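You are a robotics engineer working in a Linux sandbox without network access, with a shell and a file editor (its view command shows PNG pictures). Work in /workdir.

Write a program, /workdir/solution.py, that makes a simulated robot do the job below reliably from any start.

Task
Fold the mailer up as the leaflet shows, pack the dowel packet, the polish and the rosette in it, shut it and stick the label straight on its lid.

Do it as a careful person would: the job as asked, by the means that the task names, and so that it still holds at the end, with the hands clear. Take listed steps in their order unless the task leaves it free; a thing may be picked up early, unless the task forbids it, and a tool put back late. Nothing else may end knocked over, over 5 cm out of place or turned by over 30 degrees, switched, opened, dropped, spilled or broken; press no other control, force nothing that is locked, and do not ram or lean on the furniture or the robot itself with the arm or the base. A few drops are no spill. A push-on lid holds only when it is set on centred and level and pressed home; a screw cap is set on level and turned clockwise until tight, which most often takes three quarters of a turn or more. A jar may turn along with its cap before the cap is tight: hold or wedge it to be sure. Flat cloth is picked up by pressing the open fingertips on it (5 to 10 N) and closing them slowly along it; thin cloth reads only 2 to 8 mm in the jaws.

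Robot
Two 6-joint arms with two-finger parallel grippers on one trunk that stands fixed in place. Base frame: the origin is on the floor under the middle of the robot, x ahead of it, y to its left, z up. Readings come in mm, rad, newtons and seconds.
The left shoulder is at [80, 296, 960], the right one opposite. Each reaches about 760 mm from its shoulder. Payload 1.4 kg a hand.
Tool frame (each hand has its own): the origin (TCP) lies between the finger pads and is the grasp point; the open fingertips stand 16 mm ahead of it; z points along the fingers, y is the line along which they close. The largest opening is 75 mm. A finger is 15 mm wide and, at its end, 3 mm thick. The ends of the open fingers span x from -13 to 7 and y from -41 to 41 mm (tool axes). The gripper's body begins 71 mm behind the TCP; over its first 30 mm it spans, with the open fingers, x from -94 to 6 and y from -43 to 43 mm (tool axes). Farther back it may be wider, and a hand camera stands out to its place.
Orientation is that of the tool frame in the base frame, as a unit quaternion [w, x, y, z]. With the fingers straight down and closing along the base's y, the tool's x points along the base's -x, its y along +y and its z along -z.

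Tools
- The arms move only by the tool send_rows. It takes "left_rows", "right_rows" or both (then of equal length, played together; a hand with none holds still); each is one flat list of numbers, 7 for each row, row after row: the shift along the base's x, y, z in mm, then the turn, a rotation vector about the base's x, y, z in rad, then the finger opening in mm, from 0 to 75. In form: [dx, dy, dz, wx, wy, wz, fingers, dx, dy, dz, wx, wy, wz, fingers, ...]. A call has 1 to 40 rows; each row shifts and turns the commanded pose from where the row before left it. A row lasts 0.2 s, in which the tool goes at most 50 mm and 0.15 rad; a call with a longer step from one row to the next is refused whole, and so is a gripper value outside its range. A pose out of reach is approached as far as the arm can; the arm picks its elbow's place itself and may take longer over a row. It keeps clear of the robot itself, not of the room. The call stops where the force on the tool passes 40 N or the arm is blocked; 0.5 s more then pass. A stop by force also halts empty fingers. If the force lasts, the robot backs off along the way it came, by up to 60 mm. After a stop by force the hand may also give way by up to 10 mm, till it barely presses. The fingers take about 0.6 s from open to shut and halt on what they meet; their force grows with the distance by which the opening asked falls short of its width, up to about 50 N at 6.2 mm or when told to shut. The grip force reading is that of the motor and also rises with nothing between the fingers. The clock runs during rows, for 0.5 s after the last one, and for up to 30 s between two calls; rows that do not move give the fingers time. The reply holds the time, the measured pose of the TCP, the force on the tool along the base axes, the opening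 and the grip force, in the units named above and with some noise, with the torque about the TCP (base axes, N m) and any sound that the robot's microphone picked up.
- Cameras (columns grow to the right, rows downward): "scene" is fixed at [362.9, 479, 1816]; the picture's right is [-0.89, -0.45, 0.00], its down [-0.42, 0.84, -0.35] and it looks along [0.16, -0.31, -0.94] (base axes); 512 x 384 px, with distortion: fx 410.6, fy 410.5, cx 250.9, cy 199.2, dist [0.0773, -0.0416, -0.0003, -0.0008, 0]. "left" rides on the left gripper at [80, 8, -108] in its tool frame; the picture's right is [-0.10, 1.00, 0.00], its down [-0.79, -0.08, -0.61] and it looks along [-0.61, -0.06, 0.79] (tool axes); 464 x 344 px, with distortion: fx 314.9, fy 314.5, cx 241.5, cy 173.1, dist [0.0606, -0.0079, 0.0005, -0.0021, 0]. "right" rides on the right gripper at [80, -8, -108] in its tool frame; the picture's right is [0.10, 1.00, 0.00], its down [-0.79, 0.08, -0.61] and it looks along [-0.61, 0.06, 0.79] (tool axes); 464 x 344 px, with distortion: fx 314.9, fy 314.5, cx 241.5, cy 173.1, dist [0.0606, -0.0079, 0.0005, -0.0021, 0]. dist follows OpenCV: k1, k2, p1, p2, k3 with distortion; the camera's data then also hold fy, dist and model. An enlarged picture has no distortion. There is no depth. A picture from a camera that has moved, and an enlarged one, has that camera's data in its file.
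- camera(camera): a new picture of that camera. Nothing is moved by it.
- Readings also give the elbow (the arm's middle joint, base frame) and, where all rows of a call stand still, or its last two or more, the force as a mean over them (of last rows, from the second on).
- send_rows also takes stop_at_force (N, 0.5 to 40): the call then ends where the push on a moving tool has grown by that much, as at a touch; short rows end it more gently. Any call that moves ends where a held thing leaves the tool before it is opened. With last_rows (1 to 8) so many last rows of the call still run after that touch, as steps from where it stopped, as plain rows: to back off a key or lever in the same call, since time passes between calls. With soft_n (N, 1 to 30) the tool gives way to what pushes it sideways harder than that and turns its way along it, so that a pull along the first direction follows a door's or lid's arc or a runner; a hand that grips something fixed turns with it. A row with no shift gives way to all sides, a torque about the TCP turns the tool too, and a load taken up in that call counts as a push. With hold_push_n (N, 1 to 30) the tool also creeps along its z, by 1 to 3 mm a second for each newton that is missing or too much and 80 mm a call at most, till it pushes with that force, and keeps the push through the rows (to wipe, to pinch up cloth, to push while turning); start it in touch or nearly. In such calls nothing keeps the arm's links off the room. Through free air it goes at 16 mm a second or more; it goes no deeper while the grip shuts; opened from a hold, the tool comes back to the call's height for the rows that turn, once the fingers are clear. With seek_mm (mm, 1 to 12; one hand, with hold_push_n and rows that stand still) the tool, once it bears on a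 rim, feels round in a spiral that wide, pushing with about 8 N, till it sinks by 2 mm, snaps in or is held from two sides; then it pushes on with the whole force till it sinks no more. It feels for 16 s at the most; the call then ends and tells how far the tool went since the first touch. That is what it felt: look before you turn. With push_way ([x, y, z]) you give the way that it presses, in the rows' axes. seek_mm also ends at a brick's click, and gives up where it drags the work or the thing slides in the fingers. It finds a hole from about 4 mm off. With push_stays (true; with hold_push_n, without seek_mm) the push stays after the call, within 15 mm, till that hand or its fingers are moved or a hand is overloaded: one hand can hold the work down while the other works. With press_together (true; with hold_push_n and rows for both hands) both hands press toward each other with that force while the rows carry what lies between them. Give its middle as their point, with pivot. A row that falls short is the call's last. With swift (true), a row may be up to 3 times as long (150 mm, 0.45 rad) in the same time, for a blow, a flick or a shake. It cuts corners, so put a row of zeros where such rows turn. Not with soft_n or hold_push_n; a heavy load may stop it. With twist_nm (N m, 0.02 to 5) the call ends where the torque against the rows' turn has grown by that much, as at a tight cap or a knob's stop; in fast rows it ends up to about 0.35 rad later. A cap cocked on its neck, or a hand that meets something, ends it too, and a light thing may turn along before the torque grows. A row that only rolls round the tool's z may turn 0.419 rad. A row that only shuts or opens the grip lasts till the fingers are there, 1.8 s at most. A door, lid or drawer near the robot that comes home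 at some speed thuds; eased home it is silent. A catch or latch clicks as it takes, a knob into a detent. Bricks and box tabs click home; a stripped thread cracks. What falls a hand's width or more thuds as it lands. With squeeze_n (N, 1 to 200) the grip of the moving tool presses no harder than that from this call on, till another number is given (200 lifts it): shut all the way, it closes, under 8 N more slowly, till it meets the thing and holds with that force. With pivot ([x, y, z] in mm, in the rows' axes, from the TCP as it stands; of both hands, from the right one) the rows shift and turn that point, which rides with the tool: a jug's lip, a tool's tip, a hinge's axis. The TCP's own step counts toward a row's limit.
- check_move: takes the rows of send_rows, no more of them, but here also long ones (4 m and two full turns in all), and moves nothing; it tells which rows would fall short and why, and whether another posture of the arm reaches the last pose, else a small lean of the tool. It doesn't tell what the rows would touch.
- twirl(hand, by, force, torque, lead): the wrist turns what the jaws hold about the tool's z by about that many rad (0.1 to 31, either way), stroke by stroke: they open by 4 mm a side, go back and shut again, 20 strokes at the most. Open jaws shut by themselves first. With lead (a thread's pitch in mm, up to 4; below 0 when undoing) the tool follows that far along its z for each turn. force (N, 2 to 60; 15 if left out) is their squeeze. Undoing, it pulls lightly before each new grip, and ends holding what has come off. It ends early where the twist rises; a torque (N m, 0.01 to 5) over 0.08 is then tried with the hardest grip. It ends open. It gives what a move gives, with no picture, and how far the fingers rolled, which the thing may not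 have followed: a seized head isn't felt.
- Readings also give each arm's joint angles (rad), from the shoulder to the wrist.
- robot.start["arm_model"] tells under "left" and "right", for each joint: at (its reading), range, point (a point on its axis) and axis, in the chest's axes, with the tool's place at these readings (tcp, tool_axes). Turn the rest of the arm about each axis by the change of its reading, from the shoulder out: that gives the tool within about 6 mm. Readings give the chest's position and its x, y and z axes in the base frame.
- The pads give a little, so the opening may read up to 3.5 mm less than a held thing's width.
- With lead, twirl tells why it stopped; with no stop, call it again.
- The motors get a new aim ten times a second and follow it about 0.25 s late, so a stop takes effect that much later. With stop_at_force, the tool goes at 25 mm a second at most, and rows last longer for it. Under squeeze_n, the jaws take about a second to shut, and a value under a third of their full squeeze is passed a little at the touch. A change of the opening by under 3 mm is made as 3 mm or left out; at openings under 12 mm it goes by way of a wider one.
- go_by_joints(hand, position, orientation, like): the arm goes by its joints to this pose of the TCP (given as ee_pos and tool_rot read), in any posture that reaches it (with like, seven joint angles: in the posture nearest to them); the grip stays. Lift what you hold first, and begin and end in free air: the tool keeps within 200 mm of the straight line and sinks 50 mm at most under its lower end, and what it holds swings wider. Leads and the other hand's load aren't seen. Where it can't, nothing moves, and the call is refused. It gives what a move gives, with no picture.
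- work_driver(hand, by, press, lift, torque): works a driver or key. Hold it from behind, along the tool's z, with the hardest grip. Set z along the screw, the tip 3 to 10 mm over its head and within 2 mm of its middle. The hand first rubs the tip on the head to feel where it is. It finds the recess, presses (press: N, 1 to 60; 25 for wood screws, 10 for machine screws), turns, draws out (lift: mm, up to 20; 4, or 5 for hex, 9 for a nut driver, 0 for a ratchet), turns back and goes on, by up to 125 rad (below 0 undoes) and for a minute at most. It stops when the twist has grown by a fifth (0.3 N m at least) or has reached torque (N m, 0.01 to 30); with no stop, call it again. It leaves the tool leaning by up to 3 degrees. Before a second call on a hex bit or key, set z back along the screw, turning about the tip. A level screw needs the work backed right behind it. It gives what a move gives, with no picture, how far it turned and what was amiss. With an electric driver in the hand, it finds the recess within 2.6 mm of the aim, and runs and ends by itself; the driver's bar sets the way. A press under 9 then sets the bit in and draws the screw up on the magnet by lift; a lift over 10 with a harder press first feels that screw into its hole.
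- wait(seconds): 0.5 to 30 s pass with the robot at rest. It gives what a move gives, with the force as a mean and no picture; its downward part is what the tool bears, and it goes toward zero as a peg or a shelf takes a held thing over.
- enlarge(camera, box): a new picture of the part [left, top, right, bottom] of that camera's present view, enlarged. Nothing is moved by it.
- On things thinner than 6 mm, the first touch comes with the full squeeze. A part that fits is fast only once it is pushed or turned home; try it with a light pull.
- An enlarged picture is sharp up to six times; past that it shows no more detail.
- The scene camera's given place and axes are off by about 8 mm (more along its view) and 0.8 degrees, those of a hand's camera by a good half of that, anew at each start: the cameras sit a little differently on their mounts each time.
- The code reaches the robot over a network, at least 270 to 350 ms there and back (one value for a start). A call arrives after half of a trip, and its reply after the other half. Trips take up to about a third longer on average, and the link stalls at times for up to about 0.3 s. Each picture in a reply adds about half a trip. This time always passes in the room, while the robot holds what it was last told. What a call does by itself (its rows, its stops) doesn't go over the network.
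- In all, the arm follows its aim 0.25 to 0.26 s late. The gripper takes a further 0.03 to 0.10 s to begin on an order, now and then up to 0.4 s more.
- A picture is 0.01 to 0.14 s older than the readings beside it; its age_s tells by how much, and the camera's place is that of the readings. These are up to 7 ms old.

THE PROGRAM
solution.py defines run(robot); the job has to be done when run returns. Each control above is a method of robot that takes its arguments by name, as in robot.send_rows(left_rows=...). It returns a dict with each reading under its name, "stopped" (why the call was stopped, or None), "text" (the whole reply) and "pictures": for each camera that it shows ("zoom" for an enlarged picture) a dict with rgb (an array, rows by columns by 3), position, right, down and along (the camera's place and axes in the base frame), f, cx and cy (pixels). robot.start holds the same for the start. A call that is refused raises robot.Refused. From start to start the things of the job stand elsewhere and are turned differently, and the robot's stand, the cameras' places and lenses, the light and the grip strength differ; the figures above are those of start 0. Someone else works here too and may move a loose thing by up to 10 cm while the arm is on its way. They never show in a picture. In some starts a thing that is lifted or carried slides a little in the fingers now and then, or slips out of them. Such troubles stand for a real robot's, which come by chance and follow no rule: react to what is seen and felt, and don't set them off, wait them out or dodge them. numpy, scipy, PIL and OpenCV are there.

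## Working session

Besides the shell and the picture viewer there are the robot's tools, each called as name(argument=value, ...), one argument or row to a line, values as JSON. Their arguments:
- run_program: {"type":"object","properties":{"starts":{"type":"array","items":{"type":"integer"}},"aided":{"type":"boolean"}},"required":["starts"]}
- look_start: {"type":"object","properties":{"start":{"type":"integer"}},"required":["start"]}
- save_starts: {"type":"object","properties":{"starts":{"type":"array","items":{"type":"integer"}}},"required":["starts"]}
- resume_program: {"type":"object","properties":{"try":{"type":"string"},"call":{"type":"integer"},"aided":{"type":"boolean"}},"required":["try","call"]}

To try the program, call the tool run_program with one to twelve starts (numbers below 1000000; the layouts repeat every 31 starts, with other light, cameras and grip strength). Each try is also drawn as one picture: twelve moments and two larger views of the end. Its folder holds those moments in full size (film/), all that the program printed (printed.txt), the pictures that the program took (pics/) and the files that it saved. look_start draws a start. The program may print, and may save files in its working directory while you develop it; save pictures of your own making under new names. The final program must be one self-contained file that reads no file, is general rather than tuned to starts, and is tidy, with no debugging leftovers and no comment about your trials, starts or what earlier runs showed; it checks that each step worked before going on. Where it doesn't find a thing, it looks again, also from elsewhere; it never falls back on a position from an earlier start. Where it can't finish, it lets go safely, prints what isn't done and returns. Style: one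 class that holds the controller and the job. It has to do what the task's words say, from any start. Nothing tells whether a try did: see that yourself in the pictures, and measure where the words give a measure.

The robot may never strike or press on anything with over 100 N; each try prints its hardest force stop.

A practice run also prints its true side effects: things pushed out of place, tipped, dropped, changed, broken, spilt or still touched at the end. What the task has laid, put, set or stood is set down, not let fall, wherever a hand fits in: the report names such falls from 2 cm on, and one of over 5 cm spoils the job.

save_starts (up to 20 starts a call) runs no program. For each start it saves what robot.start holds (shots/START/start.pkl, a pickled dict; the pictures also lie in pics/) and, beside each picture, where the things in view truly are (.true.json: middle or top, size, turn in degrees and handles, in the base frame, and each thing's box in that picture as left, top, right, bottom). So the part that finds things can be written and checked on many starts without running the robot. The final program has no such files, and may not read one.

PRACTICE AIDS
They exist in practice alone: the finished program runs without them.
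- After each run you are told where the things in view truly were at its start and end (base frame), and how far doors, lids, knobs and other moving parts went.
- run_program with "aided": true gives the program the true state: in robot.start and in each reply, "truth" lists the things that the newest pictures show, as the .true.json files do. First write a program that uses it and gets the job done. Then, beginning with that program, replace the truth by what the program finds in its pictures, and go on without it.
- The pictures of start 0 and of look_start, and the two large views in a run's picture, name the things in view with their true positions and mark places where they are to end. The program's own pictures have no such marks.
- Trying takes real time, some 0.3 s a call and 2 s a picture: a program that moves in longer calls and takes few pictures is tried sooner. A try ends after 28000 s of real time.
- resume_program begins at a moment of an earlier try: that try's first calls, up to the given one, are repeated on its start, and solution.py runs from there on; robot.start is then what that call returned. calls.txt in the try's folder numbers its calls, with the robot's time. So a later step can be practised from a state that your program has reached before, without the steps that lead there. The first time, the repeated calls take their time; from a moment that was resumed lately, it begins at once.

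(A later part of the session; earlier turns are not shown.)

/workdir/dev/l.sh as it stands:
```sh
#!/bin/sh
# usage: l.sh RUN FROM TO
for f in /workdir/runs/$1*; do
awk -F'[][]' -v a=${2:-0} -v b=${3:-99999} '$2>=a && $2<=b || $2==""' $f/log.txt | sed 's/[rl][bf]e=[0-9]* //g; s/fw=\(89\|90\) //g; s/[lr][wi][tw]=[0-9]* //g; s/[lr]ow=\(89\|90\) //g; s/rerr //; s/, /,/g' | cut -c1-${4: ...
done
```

```bash
cd /workdir/dev; cat src/70_do.py
```

```text
    # ---------------------------------------------------------------- working on the card

    def at(self, tip, R=None, opening=None, force=None, **_):
        """A stop for a move, from its values in the box's frame."""
        M, origin = box_frame(self.place)
        pushes = force is not None and force.any()
        return origin + M @ tip, None if R is None else M @ R, opening, M @ force if pushes else None

    def tip(self, hand):
        M, origin = box_frame(self.place)
        return (self.pose(hand)[0] - origin) @ M

    def touch_down(self, hand, tip, force=5.0):
        """Lower the fingers till they bear on what lies at about this place; tells how much higher they are."""
        self.move(hand, self.at(tip + 8 * Z), step=12, exact=3)
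        self.move(hand, self.at(tip + 3 * Z), exact=1.2)
        self.move(hand, self.at(tip, force=-0.6 * force * Z), self.at(tip, force=-force * Z))
        self.st(hand, "touch")
        return (self.tip(hand)[2] - tip[2]) * Z

    def take_hold(self, hand, hold, force):
        """Press the mailer down with a force or, with none, clamp it or prop it."""
        tip = hold["tip"]
        if force:
            for most in (force, 0.75 * force, 0.6 * force):
                self.move(hand, self.at(tip + 5 * Z), step=12, exact=2.5)
                if self.move(hand, *(self.at(tip, force=-share * most * Z) for share in (0, 0.3, 0.6, 1)), step=6):
                    return
            raise Failure(f"the {hand} hand cannot hold the mailer down")
        if hold["opening"] == CLAMP:
            if self.move(hand, self.at(tip), step=12, exact=1.5):
                self.move(hand, (None, None, 0), rest=2)
            if not 0.8 < self.width(hand) < 15:
                raise Failure(f"the {hand} hand missed its hold")
        else:
            self.move(hand, self.at(tip + 10 * Y), step=12, exact=1.5)
            self.move(hand, self.at(tip), step=3, rest=2)

    def let_go(self, hand, hold):
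        if hold[0]["opening"] == CLAMP:
            self.move(hand, (None, None, CLAMP), rest=1)
        self.move(hand, self.at(hold[0]["tip"] + 4 * Z), self.at(**hold[1]), step=12)

    def follow(self, hand, way, extra=None):
        """Go along a way stop by stop, adding to an extra push where the fingers lag; tells how many stops were reached."""
        extra = 0 * Z if extra is None else extra
        for i, s in enumerate(way):
            for again in (True, False):
                free = self.move(hand, self.at(**{**s, "force": s["force"] + extra}), step=12)
                self.st(hand, f"{[round(a) for a in s['folds'].values()]} plan {s['force'].round(1)} extra {extra.round(1)}")
                self.watch()
                lag = s["tip"] - self.tip(hand)
                if np.linalg.norm(lag) > (26 if free and again else 17 if free or again else 7):
                    return i
                J = box_frame(self.place)[0].T @ self.true_pose(hand, self.aim[hand])[2][:3]
                extra[:] = limited(extra + 0.7 * np.linalg.solve(J / STIFFNESS @ J.T + 0.3 * np.eye(3), lag), 3)
                if np.linalg.norm(lag) < (3 if s is way[-1] or not free else 12):
                    break
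        return len(way)

    def swing(self, hand, way):
        self.move(hand, self.at(**way[1]), step=12, exact=1.5)
        reached = self.follow(hand, way[2:])
        self.peek()
        self.retrace(hand, way[:reached + 3])

    def sweep(self, hand, way):
        """Push a stiff flap round, the harder the less it yields, and keep up with the holding hand as that gives way."""
        def target(s):
            held, axes = self.pose(OTHER[hand])
            return rest + (held - rest) * [1, 1, 0] + exp(log(axes @ rest_axes.T) * Z) @ (self.at(**s)[0] - rest)

        (rest, rest_axes), extra = self.pose(OTHER[hand]), 0 * Z
        self.move(hand, self.at(**way[1]), step=12, exact=1.5)
        self.move(hand, self.at(way[2]["tip"]))
        for i in range(3, len(way)):
            _, R, _, force = self.at(**way[i])
            spin = cross(unit(self.at(**way[i - 1])[3]), unit(force))
            extra = exp(spin) @ extra
            for _ in range(4):
                self.move(hand, (target(way[i]), R, 0, force + extra), step=12)
                lag = cross(unit(spin), cross(target(way[i]) - self.pose(hand)[0], unit(spin)))
                outward = unit(cross(force, spin))
                self.st(hand, f"{[round(a) for a in way[i]['folds'].values()]} plan {way[i]['force'].round(1)} extra {(extra @ box_frame(self.place)[0]).round(1)} lag {lag @ unit(force):.1f}/{np.linalg.norm(lag):.1f} held {((target(way[i]) - self.at(**way[i])[0]) @ box_frame(self.place)[0]).round(1)}")
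                self.watch()
                extra = limited(extra + 0.12 * lag - outward * max((extra + 0.12 * lag) @ outward - 0.8, 0), 4)
                if lag @ unit(force) < 3:
                    break
            if lag @ unit(force) < -13:
                return self.move(hand, (self.pose(hand)[0] - 60 * R[:, 2],), step=10)
            if lag @ unit(force) > 10:
                break
        self.peek()
        self.retrace(hand, way[:i + 1])

    def retrace(self, hand, way):
        """Go back along a way, so that the card springs back gently."""
        self.move(hand, *(self.at(**{**s, "force": None}) for s in way[-2::-1]), step=25)

    def crease(self, hand, way):
        self.move(hand, self.at(**way[1]), step=12, exact=1.5)
        reached = self.follow(hand, way[2:-2])
        if reached < len(way) - 7:
            return self.retrace(hand, way[:reached + 3])
        self.move(hand, *(self.at(**s) for s in way[-2:]), step=10)
        self.peek()

    def roll(self, hand, way):
        """The jaws rise as they close on the double wall, so that its tab clears the base, and pinch it till it clicks."""
        self.move(hand, self.at(**way[1]), step=12, exact=1.5)
        inward, clicks = np.sign(way[6]["force"]) * X, self.clicks
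        reached = self.follow(hand, way[2:6] + shifted(way[6:7], 6 * inward))
        way = shifted(way, np.clip((self.tip(hand) - way[6]["tip"]) @ inward - 1, -2, 5) * inward)
        reached += self.follow(hand, way[7:-4]) if reached == 5 else 0
        if reached < len(way) - 7:
            tip, R = self.pose(hand)
            return self.move(hand, (tip, None, 74), (tip - 60 * R[:, 2],), step=8)
        self.move(hand, *(self.at(**s) for s in way[-4:-1]), step=2.5, rest=1, squeeze_n=20)
        for pinch in range(3):
            self.move(hand, (None, None, 0), rest=4, squeeze_n=20)
            self.st(hand, "pinched")
            self.peek()
            self.move(hand, self.at(self.tip(hand), force=-4 * Z), rest=2, step=3, squeeze_n=8)
            self.move(hand, self.at(self.tip(hand)), (None, None, 15), step=1.5, rest=2)
            self.st(hand, "eased")
            self.peek()
            if self.clicks > clicks:
                break
            self.move(hand, self.at(self.tip(hand) + 5 * Z, None, 18), step=3)
        self.move(hand, (None, None, way[-1]["opening"]), self.at(**way[-1]), step=8)

    def scoop(self, hand, way):
        """If the pad slips off the edge, it ends too far in, and it tries again."""
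        inward = unit(way[2]["force"])
        for _ in range(3):
            level = self.touch_down(hand, way[1]["tip"])
            self.move(hand, self.at(way[2]["tip"] + level, force=1.3 * way[2]["force"] - 3 * Z), step=3, rest=2)
            self.st(hand, "loaded")
            self.move(hand, *(self.at(**s) for s in shifted(way[2:], level)), step=5, rest=2)
            self.st(hand, "up")
            self.peek()
            slipped = (self.tip(hand) - way[-1]["tip"]) @ inward > 13
            self.move(hand, self.at(way[-1]["tip"]), self.at(way[-1]["tip"] - 25 * inward), step=8)
            if not slipped:
                return
            self.move(hand, self.at(way[0]["tip"] - 15 * inward))

    def squeeze_in(self, hand, way):
        """Take the tuck past the front wall, keeping up with the mailer as it yields; tells how far it has, or None."""
        extra, shift, i = 0 * Z, 0 * Z, 3
        for look in range(10 * (self.follow(hand, way[:4], extra) == 4)):
            shift, tuck = self.wedged(hand, shift, way[i]["folds"])
            lag = way[i]["tip"] + shift - self.tip(hand)
            shift, i = shift - lag * X, i + (np.linalg.norm(lag[1:]) < 4 + look / 3)
            if tuck > 75 and i == len(way):
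                return shift
            if tuck <= 75 or not self.follow(hand, shifted([way[i]], shift), extra):
                break
        return None

    def enter(self, hand, way):
        """One finger keeps the lid down while the other lets go of the tuck; if that stays inside, the lid is pressed home."""
        self.move(hand, self.at(**way[1]), step=12, exact=1.5)
        shift = self.squeeze_in(hand, way[2:9])
        if shift is not None and self.follow(hand, shifted(way[9:11], shift)) and self.wedged(hand, shift, way[10]["folds"])[1] > 86:
            self.follow(hand, shifted(way[11:], shift))
            self.move(hand, self.at(way[-1]["tip"] + shift, force=-6 * Z), rest=3)
            self.peek()
        self.move(hand, self.at(self.tip(hand), None, 70), self.at(self.tip(hand) + vec(0, -8, 25)), step=6)
        self.move(hand, self.at(**{**way[0], "opening": 70}))

    def fetch(self, name, grip):
        """Take a thing off the table with the right hand, unless it has been moved; tells whether it is held."""
        middle = self.things[name]["middle"]
        tip, R = grip_pose(middle * [1, 1, 0] + TABLE * Z, *grip)
        self.go("right", tip + 70 * Z, R, 75)
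        self.move("right", (tip + 38 * Z,), exact=2)
        pic = self.look("right")
        seen = self.find_things(pic).get(name)
        aside = np.linalg.norm(cross(unit(seen["middle"] - pic["at"]), middle - pic["at"])) if seen else np.inf
        self.note("before", name, aside, seen and ((seen["middle"] - middle).round(1), seen["match"]))
        if aside < 10 or self.tries[f"pack the {name}"] % 3 == 2 and not 16 < aside < np.inf:
            self.move("right", (tip + 20 * Z,), (tip,), step=8, exact=2)
            self.st("right", "round it")
            if self.pose("right")[0][2] - tip[2] < 6:
                self.move("right", (None, None, 0), rest=3, squeeze_n=11)
                self.st("right", "gripped")
            if not self.holding(name):
                self.move("right", (None, None, 75), rest=1)
        self.move("right", (tip + 70 * Z,), step=10)
        return self.holding(name)

    def put_back(self, thing, grip):
        tip, R = grip_pose(thing["middle"] * [1, 1, 0] + TABLE * Z, *grip)
        self.go("right", tip + 70 * Z, R, load=28)
        self.move("right", (tip,), step=8, exact=2)
        self.move("right", (None, None, 75), rest=2)
        self.move("right", (tip + 70 * Z,))

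    def holding(self, name):
        return any(size and -6 < self.width("right") - size < 5 for size in THINGS[name][:2])

    def set_down(self, name, plan):
        """Carry a thing into the tray and let go of it, unless it has slipped from the fingers."""
        way, (x, y, *_, yaw) = plan["way"], plan["settings"][1:]
        self.go("right", *self.at(**way[0])[:2], load=28)
        self.refine("right")
        self.move("right", self.at(way[1]["tip"]), exact=1.5)
        if not self.holding(name):
            return
        self.move("right", *(self.at(s["tip"]) for s in way[2:]), step=8, exact=2)
        self.st("right", "down")
        self.peek()
        self.packed[name] = block((x, y), THINGS[name], yaw) + (CARD - TABLE) * Z
        self.move("right", (None, None, self.width("right") + 9), rest=3)
        self.move("right", *(self.at(s["tip"]) for s in way[-2::-1]), step=8)

    def peel(self, hand, grip):
        """Take the label by its free end and peel it off the feeder; tells whether it is off."""
        tips, R = self.peel_way(*grip)
        self.go(hand, tips[0], R, 34)
        self.move(hand, (tips[1],), exact=2)
        self.move(hand, (tips[2],), step=8, exact=1.5)
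        self.move(hand, (tips[3], None, 0), step=2.2, rest=3)
        self.st(hand, "pinched")
        self.move(hand, *((tip,) for tip in tips[4:]), step=5)
        self.st(hand, "peeled")
        left = self.find_label(self.zoom(self.label[0], 330))
        return self.width(hand) > 0.15 or left is None or np.linalg.norm(left[0] - self.label[0]) > 10

    def lay(self, plan):
        """See how the label sits in the fingers and lay it on; the other hand keeps it down while the sticky finger leaves it."""
        hand, hold, (_, side, grip) = plan["hand"], plan["hold"], plan["settings"]
        self.note("plan", hand, plan["settings"], plan["score"], hold[0]["tip"], hold[0]["R"][:, 2], hold[0]["R"][:, 1], hold[0]["opening"], plan["press"])
        self.go(hand, *self.at(**plan["way"][0])[:2], load=70)
        self.refine(hand)
        self.move(hand, self.at(**plan["way"][1]), exact=1.5)
        way = self.lay_way(side, grip, *self.held_label(hand, side))
        for s in way[1:6]:
            self.move(hand, self.at(**s), step=5, exact=None if s is way[5] else 1.5)
        self.carried = {}
        self.peek()
        try:
            self.go(OTHER[hand], *self.at(**hold[1])[:3])
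            self.take_hold(OTHER[hand], hold[0], plan["press"])
            self.st(OTHER[hand], "hold")
            self.peek()
        finally:
            self.move(hand, self.at(**way[6]), step=3, rest=2)
            self.st(hand, "opened")
            self.move(hand, self.at(**way[7]), step=4)
            self.st(hand, "back")
            self.peek()
            self.move(hand, self.at(**way[8]))
        self.let_go(OTHER[hand], hold)

    def dab(self, hand, way):
        for s in way[1:-1]:
            self.move(hand, self.at(s["tip"] + 8 * Z), exact=3)
            self.move(hand, *(self.at(s["tip"], force=-force * Z) for force in (0, 3, 5)), step=4, rest=3)
            self.st(hand, "dab")
            self.move(hand, self.at(s["tip"] + 12 * Z), step=6)
        self.move(hand, self.at(**way[-1]))

    def carry_out(self, plan, action):
        """One hand holds the card, if need be, while the other works."""
        hand, hold = plan["hand"], plan.get("hold")
        self.note("plan", hand, plan["settings"], plan["score"], *((hold[0]["tip"], hold[0]["R"][:, 2], hold[0]["R"][:, 1], hold[0]["opening"], plan["press"]) if hold else ()))
        self.park(*SIDES)
        if hold:
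            self.go(OTHER[hand], *self.at(**hold[1])[:3])
            self.refine(OTHER[hand])
        try:
            if hold:
                self.take_hold(OTHER[hand], hold[0], plan["press"])
                self.st(OTHER[hand], "hold")
            self.go(hand, *self.at(**plan["way"][0])[:3])
            self.refine(hand)
            action(hand, plan["way"])
            self.park(hand)
        finally:
            if hold:
                self.let_go(OTHER[hand], hold)

    def find_slot(self, hand, tip):
        """Draw a finger over the base till it drops into a slot; the blank half follows it. Tells where it then is, or None."""
        out = np.sign(tip[0]) * X
        start = tip - 7 * out + (0, 3, -3, 5, -5)[self.tries["slot"] % 5] * Y + CARD * Z
        start += self.touch_down(hand, start, 3)
        self.tries["slot"] += 1
        for ahead in (9, 17, 25, 34):
            self.move(hand, self.at(start + ahead * out, force=0.7 * out - 2.2 * Z), step=2, rest=1)
            self.st(hand, "rubbed")
            self.spy(hand)
            if start[2] - self.tip(hand)[2] > 1.7:
                self.tries["slot"] = 0
                return self.tip(hand)
        return None

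    def slide(self, hand, grip, path):
        """Take the mailer by a handle and slide it through a row of places."""
        tip, R, push = grip["tip"], grip["R"], grip["force"]
        clamped, behind = not push.any(), -14 * push * [1, 1, 0]
        self.park(OTHER[hand])
        self.go(hand, *self.at(tip + behind - 45 * R[:, 2], R, grip["opening"])[:3])
        self.refine(hand)
        if push[2]:
            found = self.find_slot(hand, tip)
            held, found = found is not None, self.tip(hand)
            self.place = self.place + (self.at(found)[0] - self.at(tip)[0]) * [1, 1, 0] * (1 if held else 0.5)
            tip = vec(*tip[:2], found[2])
        else:
            held = self.move(hand, self.at(tip + behind), step=12, exact=1.2)
        if held and clamped:
            self.move(hand, (None, None, 0), rest=2)
        path = uniform_filter1d(np.r_[[self.place], path[1:], path[-1:]], 3, axis=0, mode="nearest")
        for first in range(1, len(path), 4):
            if not held or self.width(hand) < 0.8 or push[2] and self.tip(hand)[2] > tip[2] + 2.2:
                break
            stops = []
            for place in path[first:first + 4]:
                before, middle, spin = self.at(tip)[0], self.at(BALANCE)[0], wrap(place[2] - self.place[2])
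                self.place = place
                there, axes = self.at(tip, R)[:2]
                # A finger has play in a slot, so it turns ahead of the blank.
                ahead = turn(Z, 5 * np.tanh((cross(middle - there, self.at(BALANCE)[0] - middle)[2] + 270 * spin) / 500))
                stops.append((there, ahead @ axes, None, limited(there - before, 0.7) - 1.8 * Z) if push[2] else (there, axes))
            self.move(hand, *stops, step=10)
            self.st(hand, "slid")
            self.spy(hand)
        if held:
            self.place = self.place + (self.pose(hand)[0] - self.at(tip)[0]) * [1, 1, 0]
        tip = self.tip(hand)
        self.move(hand, self.at(tip + behind, None, grip["opening"]), rest=1)
        self.move(hand, self.at(tip + behind - 35 * R[:, 2]))
```

```bash
cd /workdir/dev; cat > k.sh <<'E'
#!/bin/sh
# short log: k.sh RUN FROM TO [width]
./l.sh $1 ${2:-0} ${3:-99999} ${4:-150} | grep -v "unmoved\|MARK done\|extra \[\| spy \| refine \| match \|^ \| touch \| loaded \| hold [lr] \| slid \| rubbed \| best \|Traceback\|^$\| plan \| dab "
E
chmod +x k.sh; for n in 42 49 52 55 58; do echo "== $n"; ./k.sh 098_start$n 45 ; done; cat src/45_inspect.py
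```

```text
== 42
[49] survey right 10 88.8 True
[54] seen [463.0,85.0,-126.8]  | true  (([469.0,87.0,743.0],-127.0),([466.0,89.0,741.0],-127.0)) 0.1
[54] MARK STEP find the blank t 151.5
[54] fold lift the lid None
[55] target [508.0,40.0,15.7] ('left',16,array([402.9900456 , 69.99019909,-29.25734242]))
[80] seen [406.7,75.5,-30.8]  | true lw=0 (([411.0,82.0,743.0],-30.0),([409.0,79.0,742.0],-30.0)) 2.1
[80] target [508.0,40.0,15.7] ('left',8,array([511.71374962, 45.45931006, 14.24585932]))
[99] seen [380.9,84.6,-34.7]  | true lw=0 (([385.0,91.0,743.0],-34.0),([383.0,88.0,742.0],-34.0)) 1.9
[99] target [508.0,40.0,15.7] ('left',9,array([500.91904676, 39.61390138, 17.81000837]))
TimeoutError: quorum
== 49
[49] survey right 10 61.7 True
[55] seen [458.8,157.6,-80.4]  | true  (([454.0,154.0,743.0],-80.0),([450.0,153.0,741.0],-80.0)) 0.1
[55] MARK STEP find the blank t 149.9
[55] fold lift the lid None
[56] target [473.8,172.6,9.6] ('left',15,array([473.80883616,172.64394094,  9.62640483]))
[76] seen [461.2,141.7,-79.1]  | true  (([456.0,138.0,743.0],-79.0),([452.0,137.0,741.0],-79.0)) 0.2
[76] target [473.8,172.6,9.6] ('left',12,array([431.16274031,141.65553234, -4.14065339]))
[98] seen [430.6,144.0,-5.7]  | true  (([422.0,143.0,743.0],-6.0),([421.0,139.0,742.0],-6.0)) 0.5
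[98] target [473.8,172.6,9.6] ('left',4,array([475.63776764,174.04684175,  9.30980938]))
[116] seen [404.3,139.6,-9.4]  | true (([395.0,139.0,743.0],-9.0),([395.0,135.0,742.0],-9.0)) 0.5
[116] target [473.8,172.6,9.6] ('left',6,array([479.30754563,169.63696206, 13.07786101]))
TimeoutError: quorum
== 52
[50] survey right 10 57.4 True
[55] seen [493.2,189.6,-72.6]  | true  (([500.0,198.0,743.0],-72.0),([497.0,197.0,741.0],-72.0)) 0.1
[55] MARK STEP find the blank t 145.3
[55] fold lift the lid None
[56] target [538.2,129.6,2.4] ('left',10,array([523.23670318,144.58890817, -5.06779492]))
[76] seen [481.4,215.2,-76.7]  | true  (([488.0,223.0,743.0],-76.0),([484.0,222.0,742.0],-76.0)) 0.2
[76] target [538.2,129.6,2.4] ('left',11,array([526.4410564 ,140.18779207, -1.67516038]))
[97] seen [522.1,144.8,-5.6]  | true  (([527.0,155.0,743.0],-5.0),([526.0,152.0,742.0],-5.0)) 0.2
[97] target [538.2,129.6,2.4] ('left',2,array([537.12385664,129.80301672,  1.87614867]))
[117] seen [492.5,142.4,-9.8]  | true  (([498.0,153.0,743.0],-9.0),([497.0,149.0,742.0],-9.0)) 0.7
[117] target [538.2,129.6,2.4] ('left',4,array([537.54086577,127.41372852,  5.20628137]))
[137] seen [464.6,142.3,-13.5]  | true  (([470.0,152.0,743.0],-13.0),([469.0,148.0,742.0],-13.0)) 0.6
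[137] target [538.2,129.6,2.4] ('left',6,array([539.55622055,127.27122516,  1.48865822]))
[157] seen [443.7,144.0,-15.6]  | true  (([449.0,154.0,743.0],-15.0),([448.0,150.0,742.0],-15.0)) 0.6
[157] target [538.2,129.6,2.4] ('left',6,array([518.70010846,143.98707246, -8.13739736]))
[166] NOT SETTLED left 1.9
[179] seen [465.8,136.1,-14.8]  | true  (([471.0,146.0,743.0],-14.0),([470.0,142.0,742.0],-14.0)) 0.5
[179] MARK relocated t 484.6
[179] fold lift the lid 11.0
[190] up l tipM [-35.9,144.1,129.3] err [-8.9,-21.3,-10.3] 4.8 F [0.0,0.2,-1.0] g 69.9
[191] peek fw=0 l=5 | in ([471.0,146.0,743.0],-14.0)
TimeoutError: quorum
During handling of the above exception,another exception occurred:
TimeoutError: quorum
== 55
[49] survey right 9 53.9 True
[54] seen [485.3,200.2,-91.8]  | true  (([484.0,202.0,743.0],-92.0),([480.0,202.0,741.0],-92.0)) 0.1
[54] MARK STEP find the blank t 141.2
[54] fold lift the lid None
[55] target [545.3,110.2,13.2] ('left',13,array([530.34303972,140.19784571, -1.80531996]))
[78] seen [529.2,146.3,-4.0]  | true  (([524.0,152.0,743.0],-4.0),([524.0,148.0,742.0],-4.0)) 0.6
[78] target [545.3,110.2,13.2] ('left',3,array([544.17771439,116.2887746 , 11.04668281]))
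[95] seen [499.9,142.0,-7.6]  | true  (([495.0,148.0,743.0],-7.0),([495.0,144.0,742.0],-7.0)) 0.6
[95] target [545.3,110.2,13.2] ('left',2,array([ 5.14912593e+02, 1.41955852e+02,-7.97733140e-02]))
[115] seen [517.1,137.8,-7.5]  | true  (([513.0,143.0,743.0],-7.0),([512.0,139.0,742.0],-7.0)) 0.5
[115] target [545.3,110.2,13.2] ('left',4,array([547.09333337,107.78355052, 15.03400596]))
[132] seen [499.6,136.0,-10.6]  | true  (([495.0,142.0,743.0],-10.0),([494.0,138.0,742.0],-10.0)) 0.5
[132] target [545.3,110.2,13.2] ('left',2,array([514.55541045,121.0453596 , -3.05626001]))
[152] seen [522.7,129.3,-9.9]  | true  (([519.0,135.0,743.0],-10.0),([518.0,131.0,742.0],-10.0)) 0.5
[152] target [545.3,110.2,13.2] ('left',4,array([552.67042587,114.28951339, 12.56077128]))
[169] seen [501.1,127.0,-13.1]  | true  (([497.0,132.0,743.0],-13.0),([496.0,129.0,741.0],-13.0)) 0.5
[169] MARK relocated t 466.1
[169] fold lift the lid 10.0
TimeoutError: quorum
== 58
[50] survey right 10 72.6 True
[56] seen [393.4,336.4,-83.6]  | true  (([390.0,337.0,743.0],-83.0),([386.0,337.0,741.0],-83.0)) 0.1
[56] MARK STEP find the blank t 143.3
[56] fold lift the lid None
[57] target [438.4,291.4,28.9] ('left',16,array([438.44244605,291.43950677, 28.91916185]))
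[81] seen [441.5,291.3,27.2]  | true (([433.0,295.0,743.0],28.0),([434.0,291.0,742.0],28.0)) 0.1
[81] MARK relocated t 243.1
[81] fold lift the lid 6.2
[87] STOPPED stopped in row 8 (right hand): the arm was blocked (hand on something outside); the commanded pose is now the measured one
[101] up l tipM [-28.1,148.0,130.1] err [-1.1,-17.4,-6.3] 3.9 F [-0.2,0.3,-1.6] g 70.0
[102] peek bw=0 l=1 t=0 | in ([433.0,295.0,743.0],27.0)
[109] up l tipM [-28.2,158.2,129.6] err [-1.2,-7.2,-7.1] 1.1 F [0.1,3.2,-1.1] g 70.3
[110] peek bw=19 l=29 t=4 | in ([434.0,295.0,743.0],27.0)
[118] seen [442.1,290.8,27.1] bw=4 l=10 | true bw=4 l=8 t=0 (([433.0,295.0,743.0],27.0),([435.0,291.0,742.0],27.0)) 4.8
[118] MARK lift the lid t 359.4
[118] fold tip up the blank 11.3
[135] peek fw=58 bw=18 low=0 l=25 t=1 | in ([447.0,270.0,790.0],27.0)
[143] seen [441.2,292.6,27.9] fw=21 bw=5 l=14 | true bw=5 low=0 l=11 t=1 (([433.0,297.0,743.0],28.0),([434.0,293.0,742.0],28.0)) 4.2
[143] MARK tip up the blank t 449.6
[143] fold raise the back wall 5.4
[168] peek fw=21 bw=145 lbe=-20 l=37 | in ([438.0,291.0,743.0],25.0)
[174] seen [446.7,286.9,24.7] fw=25 bw=84 l=20 | true bw=84 lbe=-6 l=19 t=1 (([438.0,291.0,743.0],25.0),([440.0,287.0,742.0],25.0)) 1.9
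[174] MARK raise the back wall t 545.5
[174] fold raise the front wall None
[175] target [491.7,301.9,347.2] ('left',7,array([491.71463393,301.85775545,-12.7566761 ]))
TimeoutError: quorum

    # ---------------------------------------------------------------- inspecting the folds

    def likeness(self, pics, fit):
        """How well a fit explains the pictures' edges and their card-coloured parts."""
        total, frames = (fit["hit"] - 0.5).sum(), panel_frames(fit["angles"])
        for pic, (eye, R) in zip(pics, fit["cameras"]):
            if "card" not in pic:
                uv = np.argwhere(pic["hidden"][::7, ::7] == 0)[:, ::-1] * 7.0
                _, red, yellow = self.tints(pic)
                card = np.clip(np.minimum(red / 0.08, yellow / 0.12), 0, 1)
                pic["card"] = rays(uv, pic) @ pic["R"], sample(card, uv) - 0.5
            total += 0.6 * pic["card"][1][cast(eye, pic["card"][0] @ R.T, frames)[0] >= 0].sum()
        return total

    def match(self, pics, starts, names):
        """The fit that explains the pictures best; where a panel fits badly, its crease is tried at other angles."""
        def attempt(start, reaches, shift):
            angles, caught = dict(start["angles"]), []
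            for side in SIDES:
                angles.update(side_wall(side, angles[f"{side} outer wall"], bend_of(angles, side)))
                if locked(angles, side):
                    angles.update(side_wall(side, 89, 178), **dict.fromkeys(row_and_ears(side), 89))
                    caught += [*row_and_ears(side), f"{side} inner wall"]
            if len(caught) == 8:
                angles.update({"front wall": 89.5, "back wall": 89.5})
                caught += ["front wall", "back wall"]
                if angles["lid"] > 30 and min(self.best[wing] for wing in LID_FLAPS[1:]) > 78:
                    angles.update(dict.fromkeys(LID_FLAPS[1:], 89))
                    caught += LID_FLAPS[1:]
                if angles["lid"] > 70:
                    angles.update(lid=min(angles["lid"], 91), tuck=180 - min(angles["lid"], 91))
                    caught.append("tuck")
            hinges = {name: 5 if name in names else 2.5 for name in creases if name not in caught and (
                name in names or max(abs(angles[n]) for n in (name, name.replace("inner wall", "wall top"))) > 3)}
            fit = self.fit_edges(pics, reaches, shift, hinges, {**start, "angles": angles})
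            return {**fit, "score": self.likeness(pics, fit)}

        creases = [name for name in NAMES[1:] if not name.endswith("top")]
        best = max((attempt(start, (16, 10, 6, 3, 2), (6, 2)) for start in starts), key=lambda fit: fit["score"])
        for name in creases * 2:
            own, carried = best["hit"][best["panel"] == NAMES.index(name)], best["hit"][RIDES[name][best["panel"]]]
            if all(hits.sum() >= 0.6 * len(hits) - 1 for hits in (own, carried)) and (len(own) > 5 or name not in names):
                continue
            lever = ((RIM[RIDES[name][OWNER]] - PANELS[name]["hinge"]) @ PANELS[name]["out"]).max()
            angles = np.arange(-12 * name.endswith("ear"), 116, np.clip(1100 / lever, 7, 16))
            if name.endswith("inner wall"):
                angles = np.arange(0, 181, 15) - best["angles"][name.replace("inner wall", "wall top")]
            fits = [attempt({**best, "angles": {**best["angles"], name: a}}, (9, 3), (1, 0.3)) for a in angles]
            fit = attempt(max(fits, key=lambda fit: fit["score"]), (9, 5, 3, 2), (3, 1))
            # From some sides a flat flap looks just like one that is slightly raised.
            untouched = name not in names and RIDES[name].sum() == 1 and 5 < fit["angles"][name] < 35
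            if fit["score"] > best["score"] + 3 and not untouched:
                best = fit
        return attempt(best, (3, 2), (3, 1))

    def viewpoints(self, names):
        """Hands and postures from which these flaps show their angles well, the best first."""
        M, origin = box_frame(self.place)
        frames, groups = panel_frames(self.angles), {True: [], False: []}
        for name, (R, t) in frames.items():
            rim = PANELS[name]["rim"][::3] @ R.T + t
            groups[bool(set(PANELS[name]["chain"]) & set(names))].append(np.c_[rim, np.tile(R[:, 2], (len(rim), 1))])
        anchor = np.concatenate(groups[False])
        flaps, found = np.concatenate(groups[True] or [anchor]), []
        liking = (0, 1, 1, 0.3) if names else (0, 0.5, 0.9, 1)
        for hand in sorted(SIDES.keys() - self.carried):
            q, eyes, Rs = self.views(hand, origin + M @ flaps[:, :3].mean(0), 40, (250, 430), 2000)
            eyes, Rs = (eyes - origin) @ M, M.T @ Rs
            sights = flaps[:, :3] - eyes[:, None]
            facing = np.abs(dot(unit(sights), flaps[:, 3:]))
            worth = self.in_view(hand, flaps[:, :3], eyes, Rs) * np.interp(facing, (0.2, 0.4, 0.75, 1), liking)
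            worth *= np.interp(np.linalg.norm(sights, axis=-1), (250, 500), (1, 0.4))
            worth *= (0.3 + np.minimum(self.in_view(hand, anchor[:, :3], eyes, Rs).mean(1), 0.7))[:, None]
            for i in np.argsort(-worth.mean(1))[:25]:
                clear = cast(eyes[i], sights[i], frames)[1] > 0.96
                found.append(((worth[i] * clear).mean() - 0.03 * np.abs(q[i] - self.aim[hand]).max(), hand, q[i]))
        return [view[1:] for view in sorted(found, key=lambda view: -view[0])]

    def inspect(self, *outcomes):
        """Find the mailer's place and folds, from above and if need be with a hand's camera; outcomes are guesses."""
        names, tried = list({name for outcome in outcomes for name in outcome if not name.endswith("top")}), []
        starts = [dict(place=self.place, angles={**self.angles, **outcome}) for outcome in (*outcomes, {})]
        self.park(*SIDES)
        pics = [self.zoom(box_frame(self.place)[1] + 30 * Z, 560)]
        fit = max((self.fit_edges(pics, (16, 10, 6, 3, 2), (8, 3), start=start) for start in starts),
                  key=lambda fit: fit["hit"].sum())
        if fit["hit"].mean() < 0.4:
            found = self.find_blank(self.zoom(box_frame(self.place)[1], 900), np.arange(-48, 49, 4) + self.place[2])
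            if found is not None:
                starts += [{**start, "place": found} for start in starts]
                pics = [self.zoom(box_frame(found)[1] + 30 * Z, 560)]
        while True:
            fit = self.match(pics, starts, names)
            doubtful = [name for name in names if fit["spread"].get(name, 0) > 2 + 3 * ("inner" in name)
                        or (fit["angles"][name] < 25 and "inner" not in name or name in LID_FLAPS) and not tried
                        or fit["hit"][RIDES[name][fit["panel"]]].sum() < 0.5 * RIDES[name][fit["panel"]].sum()]
            doubtful += [name for name, angle in starts[-1]["angles"].items()
                         if not tried and name not in names and "top" not in name and abs(fit["angles"][name] - angle) > 20]
            self.note("match", len(pics), fit["hit"].mean() * 100, fit["score"], doubtful)
            if fit["hit"].mean() > 0.5:
                self.place, self.angles = fit["place"], fit["angles"]
                if not doubtful or len(tried) == 2:
                    return
            if len(tried) == 4 or not self.look_over(doubtful, tried):
                if fit["hit"].mean() > 0.5:
                    return
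                raise Failure("the mailer cannot be made out")
            pics.append(self.look(tried[-1][0]))
            starts = [fit] + [{**start, "place": self.place} for start in starts[:len(outcomes) + 1]]

    def look_over(self, names, tried):
        """Take a hand's camera to a view of these flaps that is not among those tried."""
        for hand, q in self.viewpoints(names):
            if not any(hand == other and np.abs(q - done).max() < 0.4 for other, done in tried):
                try:
                    self.park(OTHER[hand])
                    self.travel(hand, q, 75)
                except Failure:
                    continue
                tried.append((hand, q))
                return True
        return False

    def check_unmoved(self):
        """Fail if the scene camera shows the mailer elsewhere than it is thought to be."""
        fit = self.fit_edges([self.zoom(box_frame(self.place)[1] + 30 * Z, 560)], (9, 6, 3, 2), (4, 1.5))
        self.note("unmoved?", fit["hit"].sum(), len(fit["hit"]), fit["place"] - self.place)
        if len(fit["hit"]) > 30 and (fit["hit"].mean() < 0.35 or np.linalg.norm((fit["place"] - self.place) * [1, 1, 2]) > 8):
            raise Failure("the mailer has been moved")

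    def refine(self, hand):
        """Till a hand is parked, correct its calibration by how its own camera sees the mailer."""
        pic = self.look(hand)
        fit = self.fit_edges([pic], (14, 9, 6, 4, 3, 2))
        (eye, R), (M, origin), tip = fit["cameras"][0], box_frame(self.place), self.pose(hand)[0]
        error = origin + M @ (eye + R @ ((tip - pic["at"]) @ pic["R"])) - tip
        self.note("refine", hand, error @ M, fit["hit"].sum(), len(fit["hit"]))
        if fit["hit"].sum() < max(20, 0.4 * len(fit["hit"])) or np.linalg.norm(error) > 9:
            return self.check_unmoved()
        self.fix[hand][6:9] += error
        self.corrected[hand] += error

    def wedged(self, hand, shift, folds):
        """How far the mailer has yielded, and the tuck's angle, as the hand that straddles lid and tuck sees them."""
        pic, tip, M = self.look(hand), self.pose(hand)[0], box_frame(self.place)[0]
        starts = [dict(place=self.place + M @ shift * [1, 1, 0], angles={**self.angles, "lid": folds["lid"] + lid, "tuck": tuck})
                  for lid, tuck in [*product((-12, -6, 0, 6), (80, 92, 102, 112)), *product((-24, -12, 0), (64,))]]
        fit = max((self.fit_edges([pic], (16, 10, 6, 3, 2), (4, 1), {"lid": 6, "tuck": 8}, start) for start in starts),
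                  key=lambda fit: (fit["hit"] - 0.5).sum())
        eye, R = fit["cameras"][0]
        seen = self.tip(hand) - eye - R @ ((tip - pic["at"]) @ pic["R"])
        self.note("wedged", seen, fit["angles"]["lid"], fit["angles"]["tuck"], fit["hit"].sum(), len(fit["hit"]), "prop", self.tip(OTHER[hand]))
        if fit["hit"].mean() < 0.5:
            return shift, folds["tuck"]
        return shift + limited(seen - shift, 8), fit["angles"]["tuck"]
```

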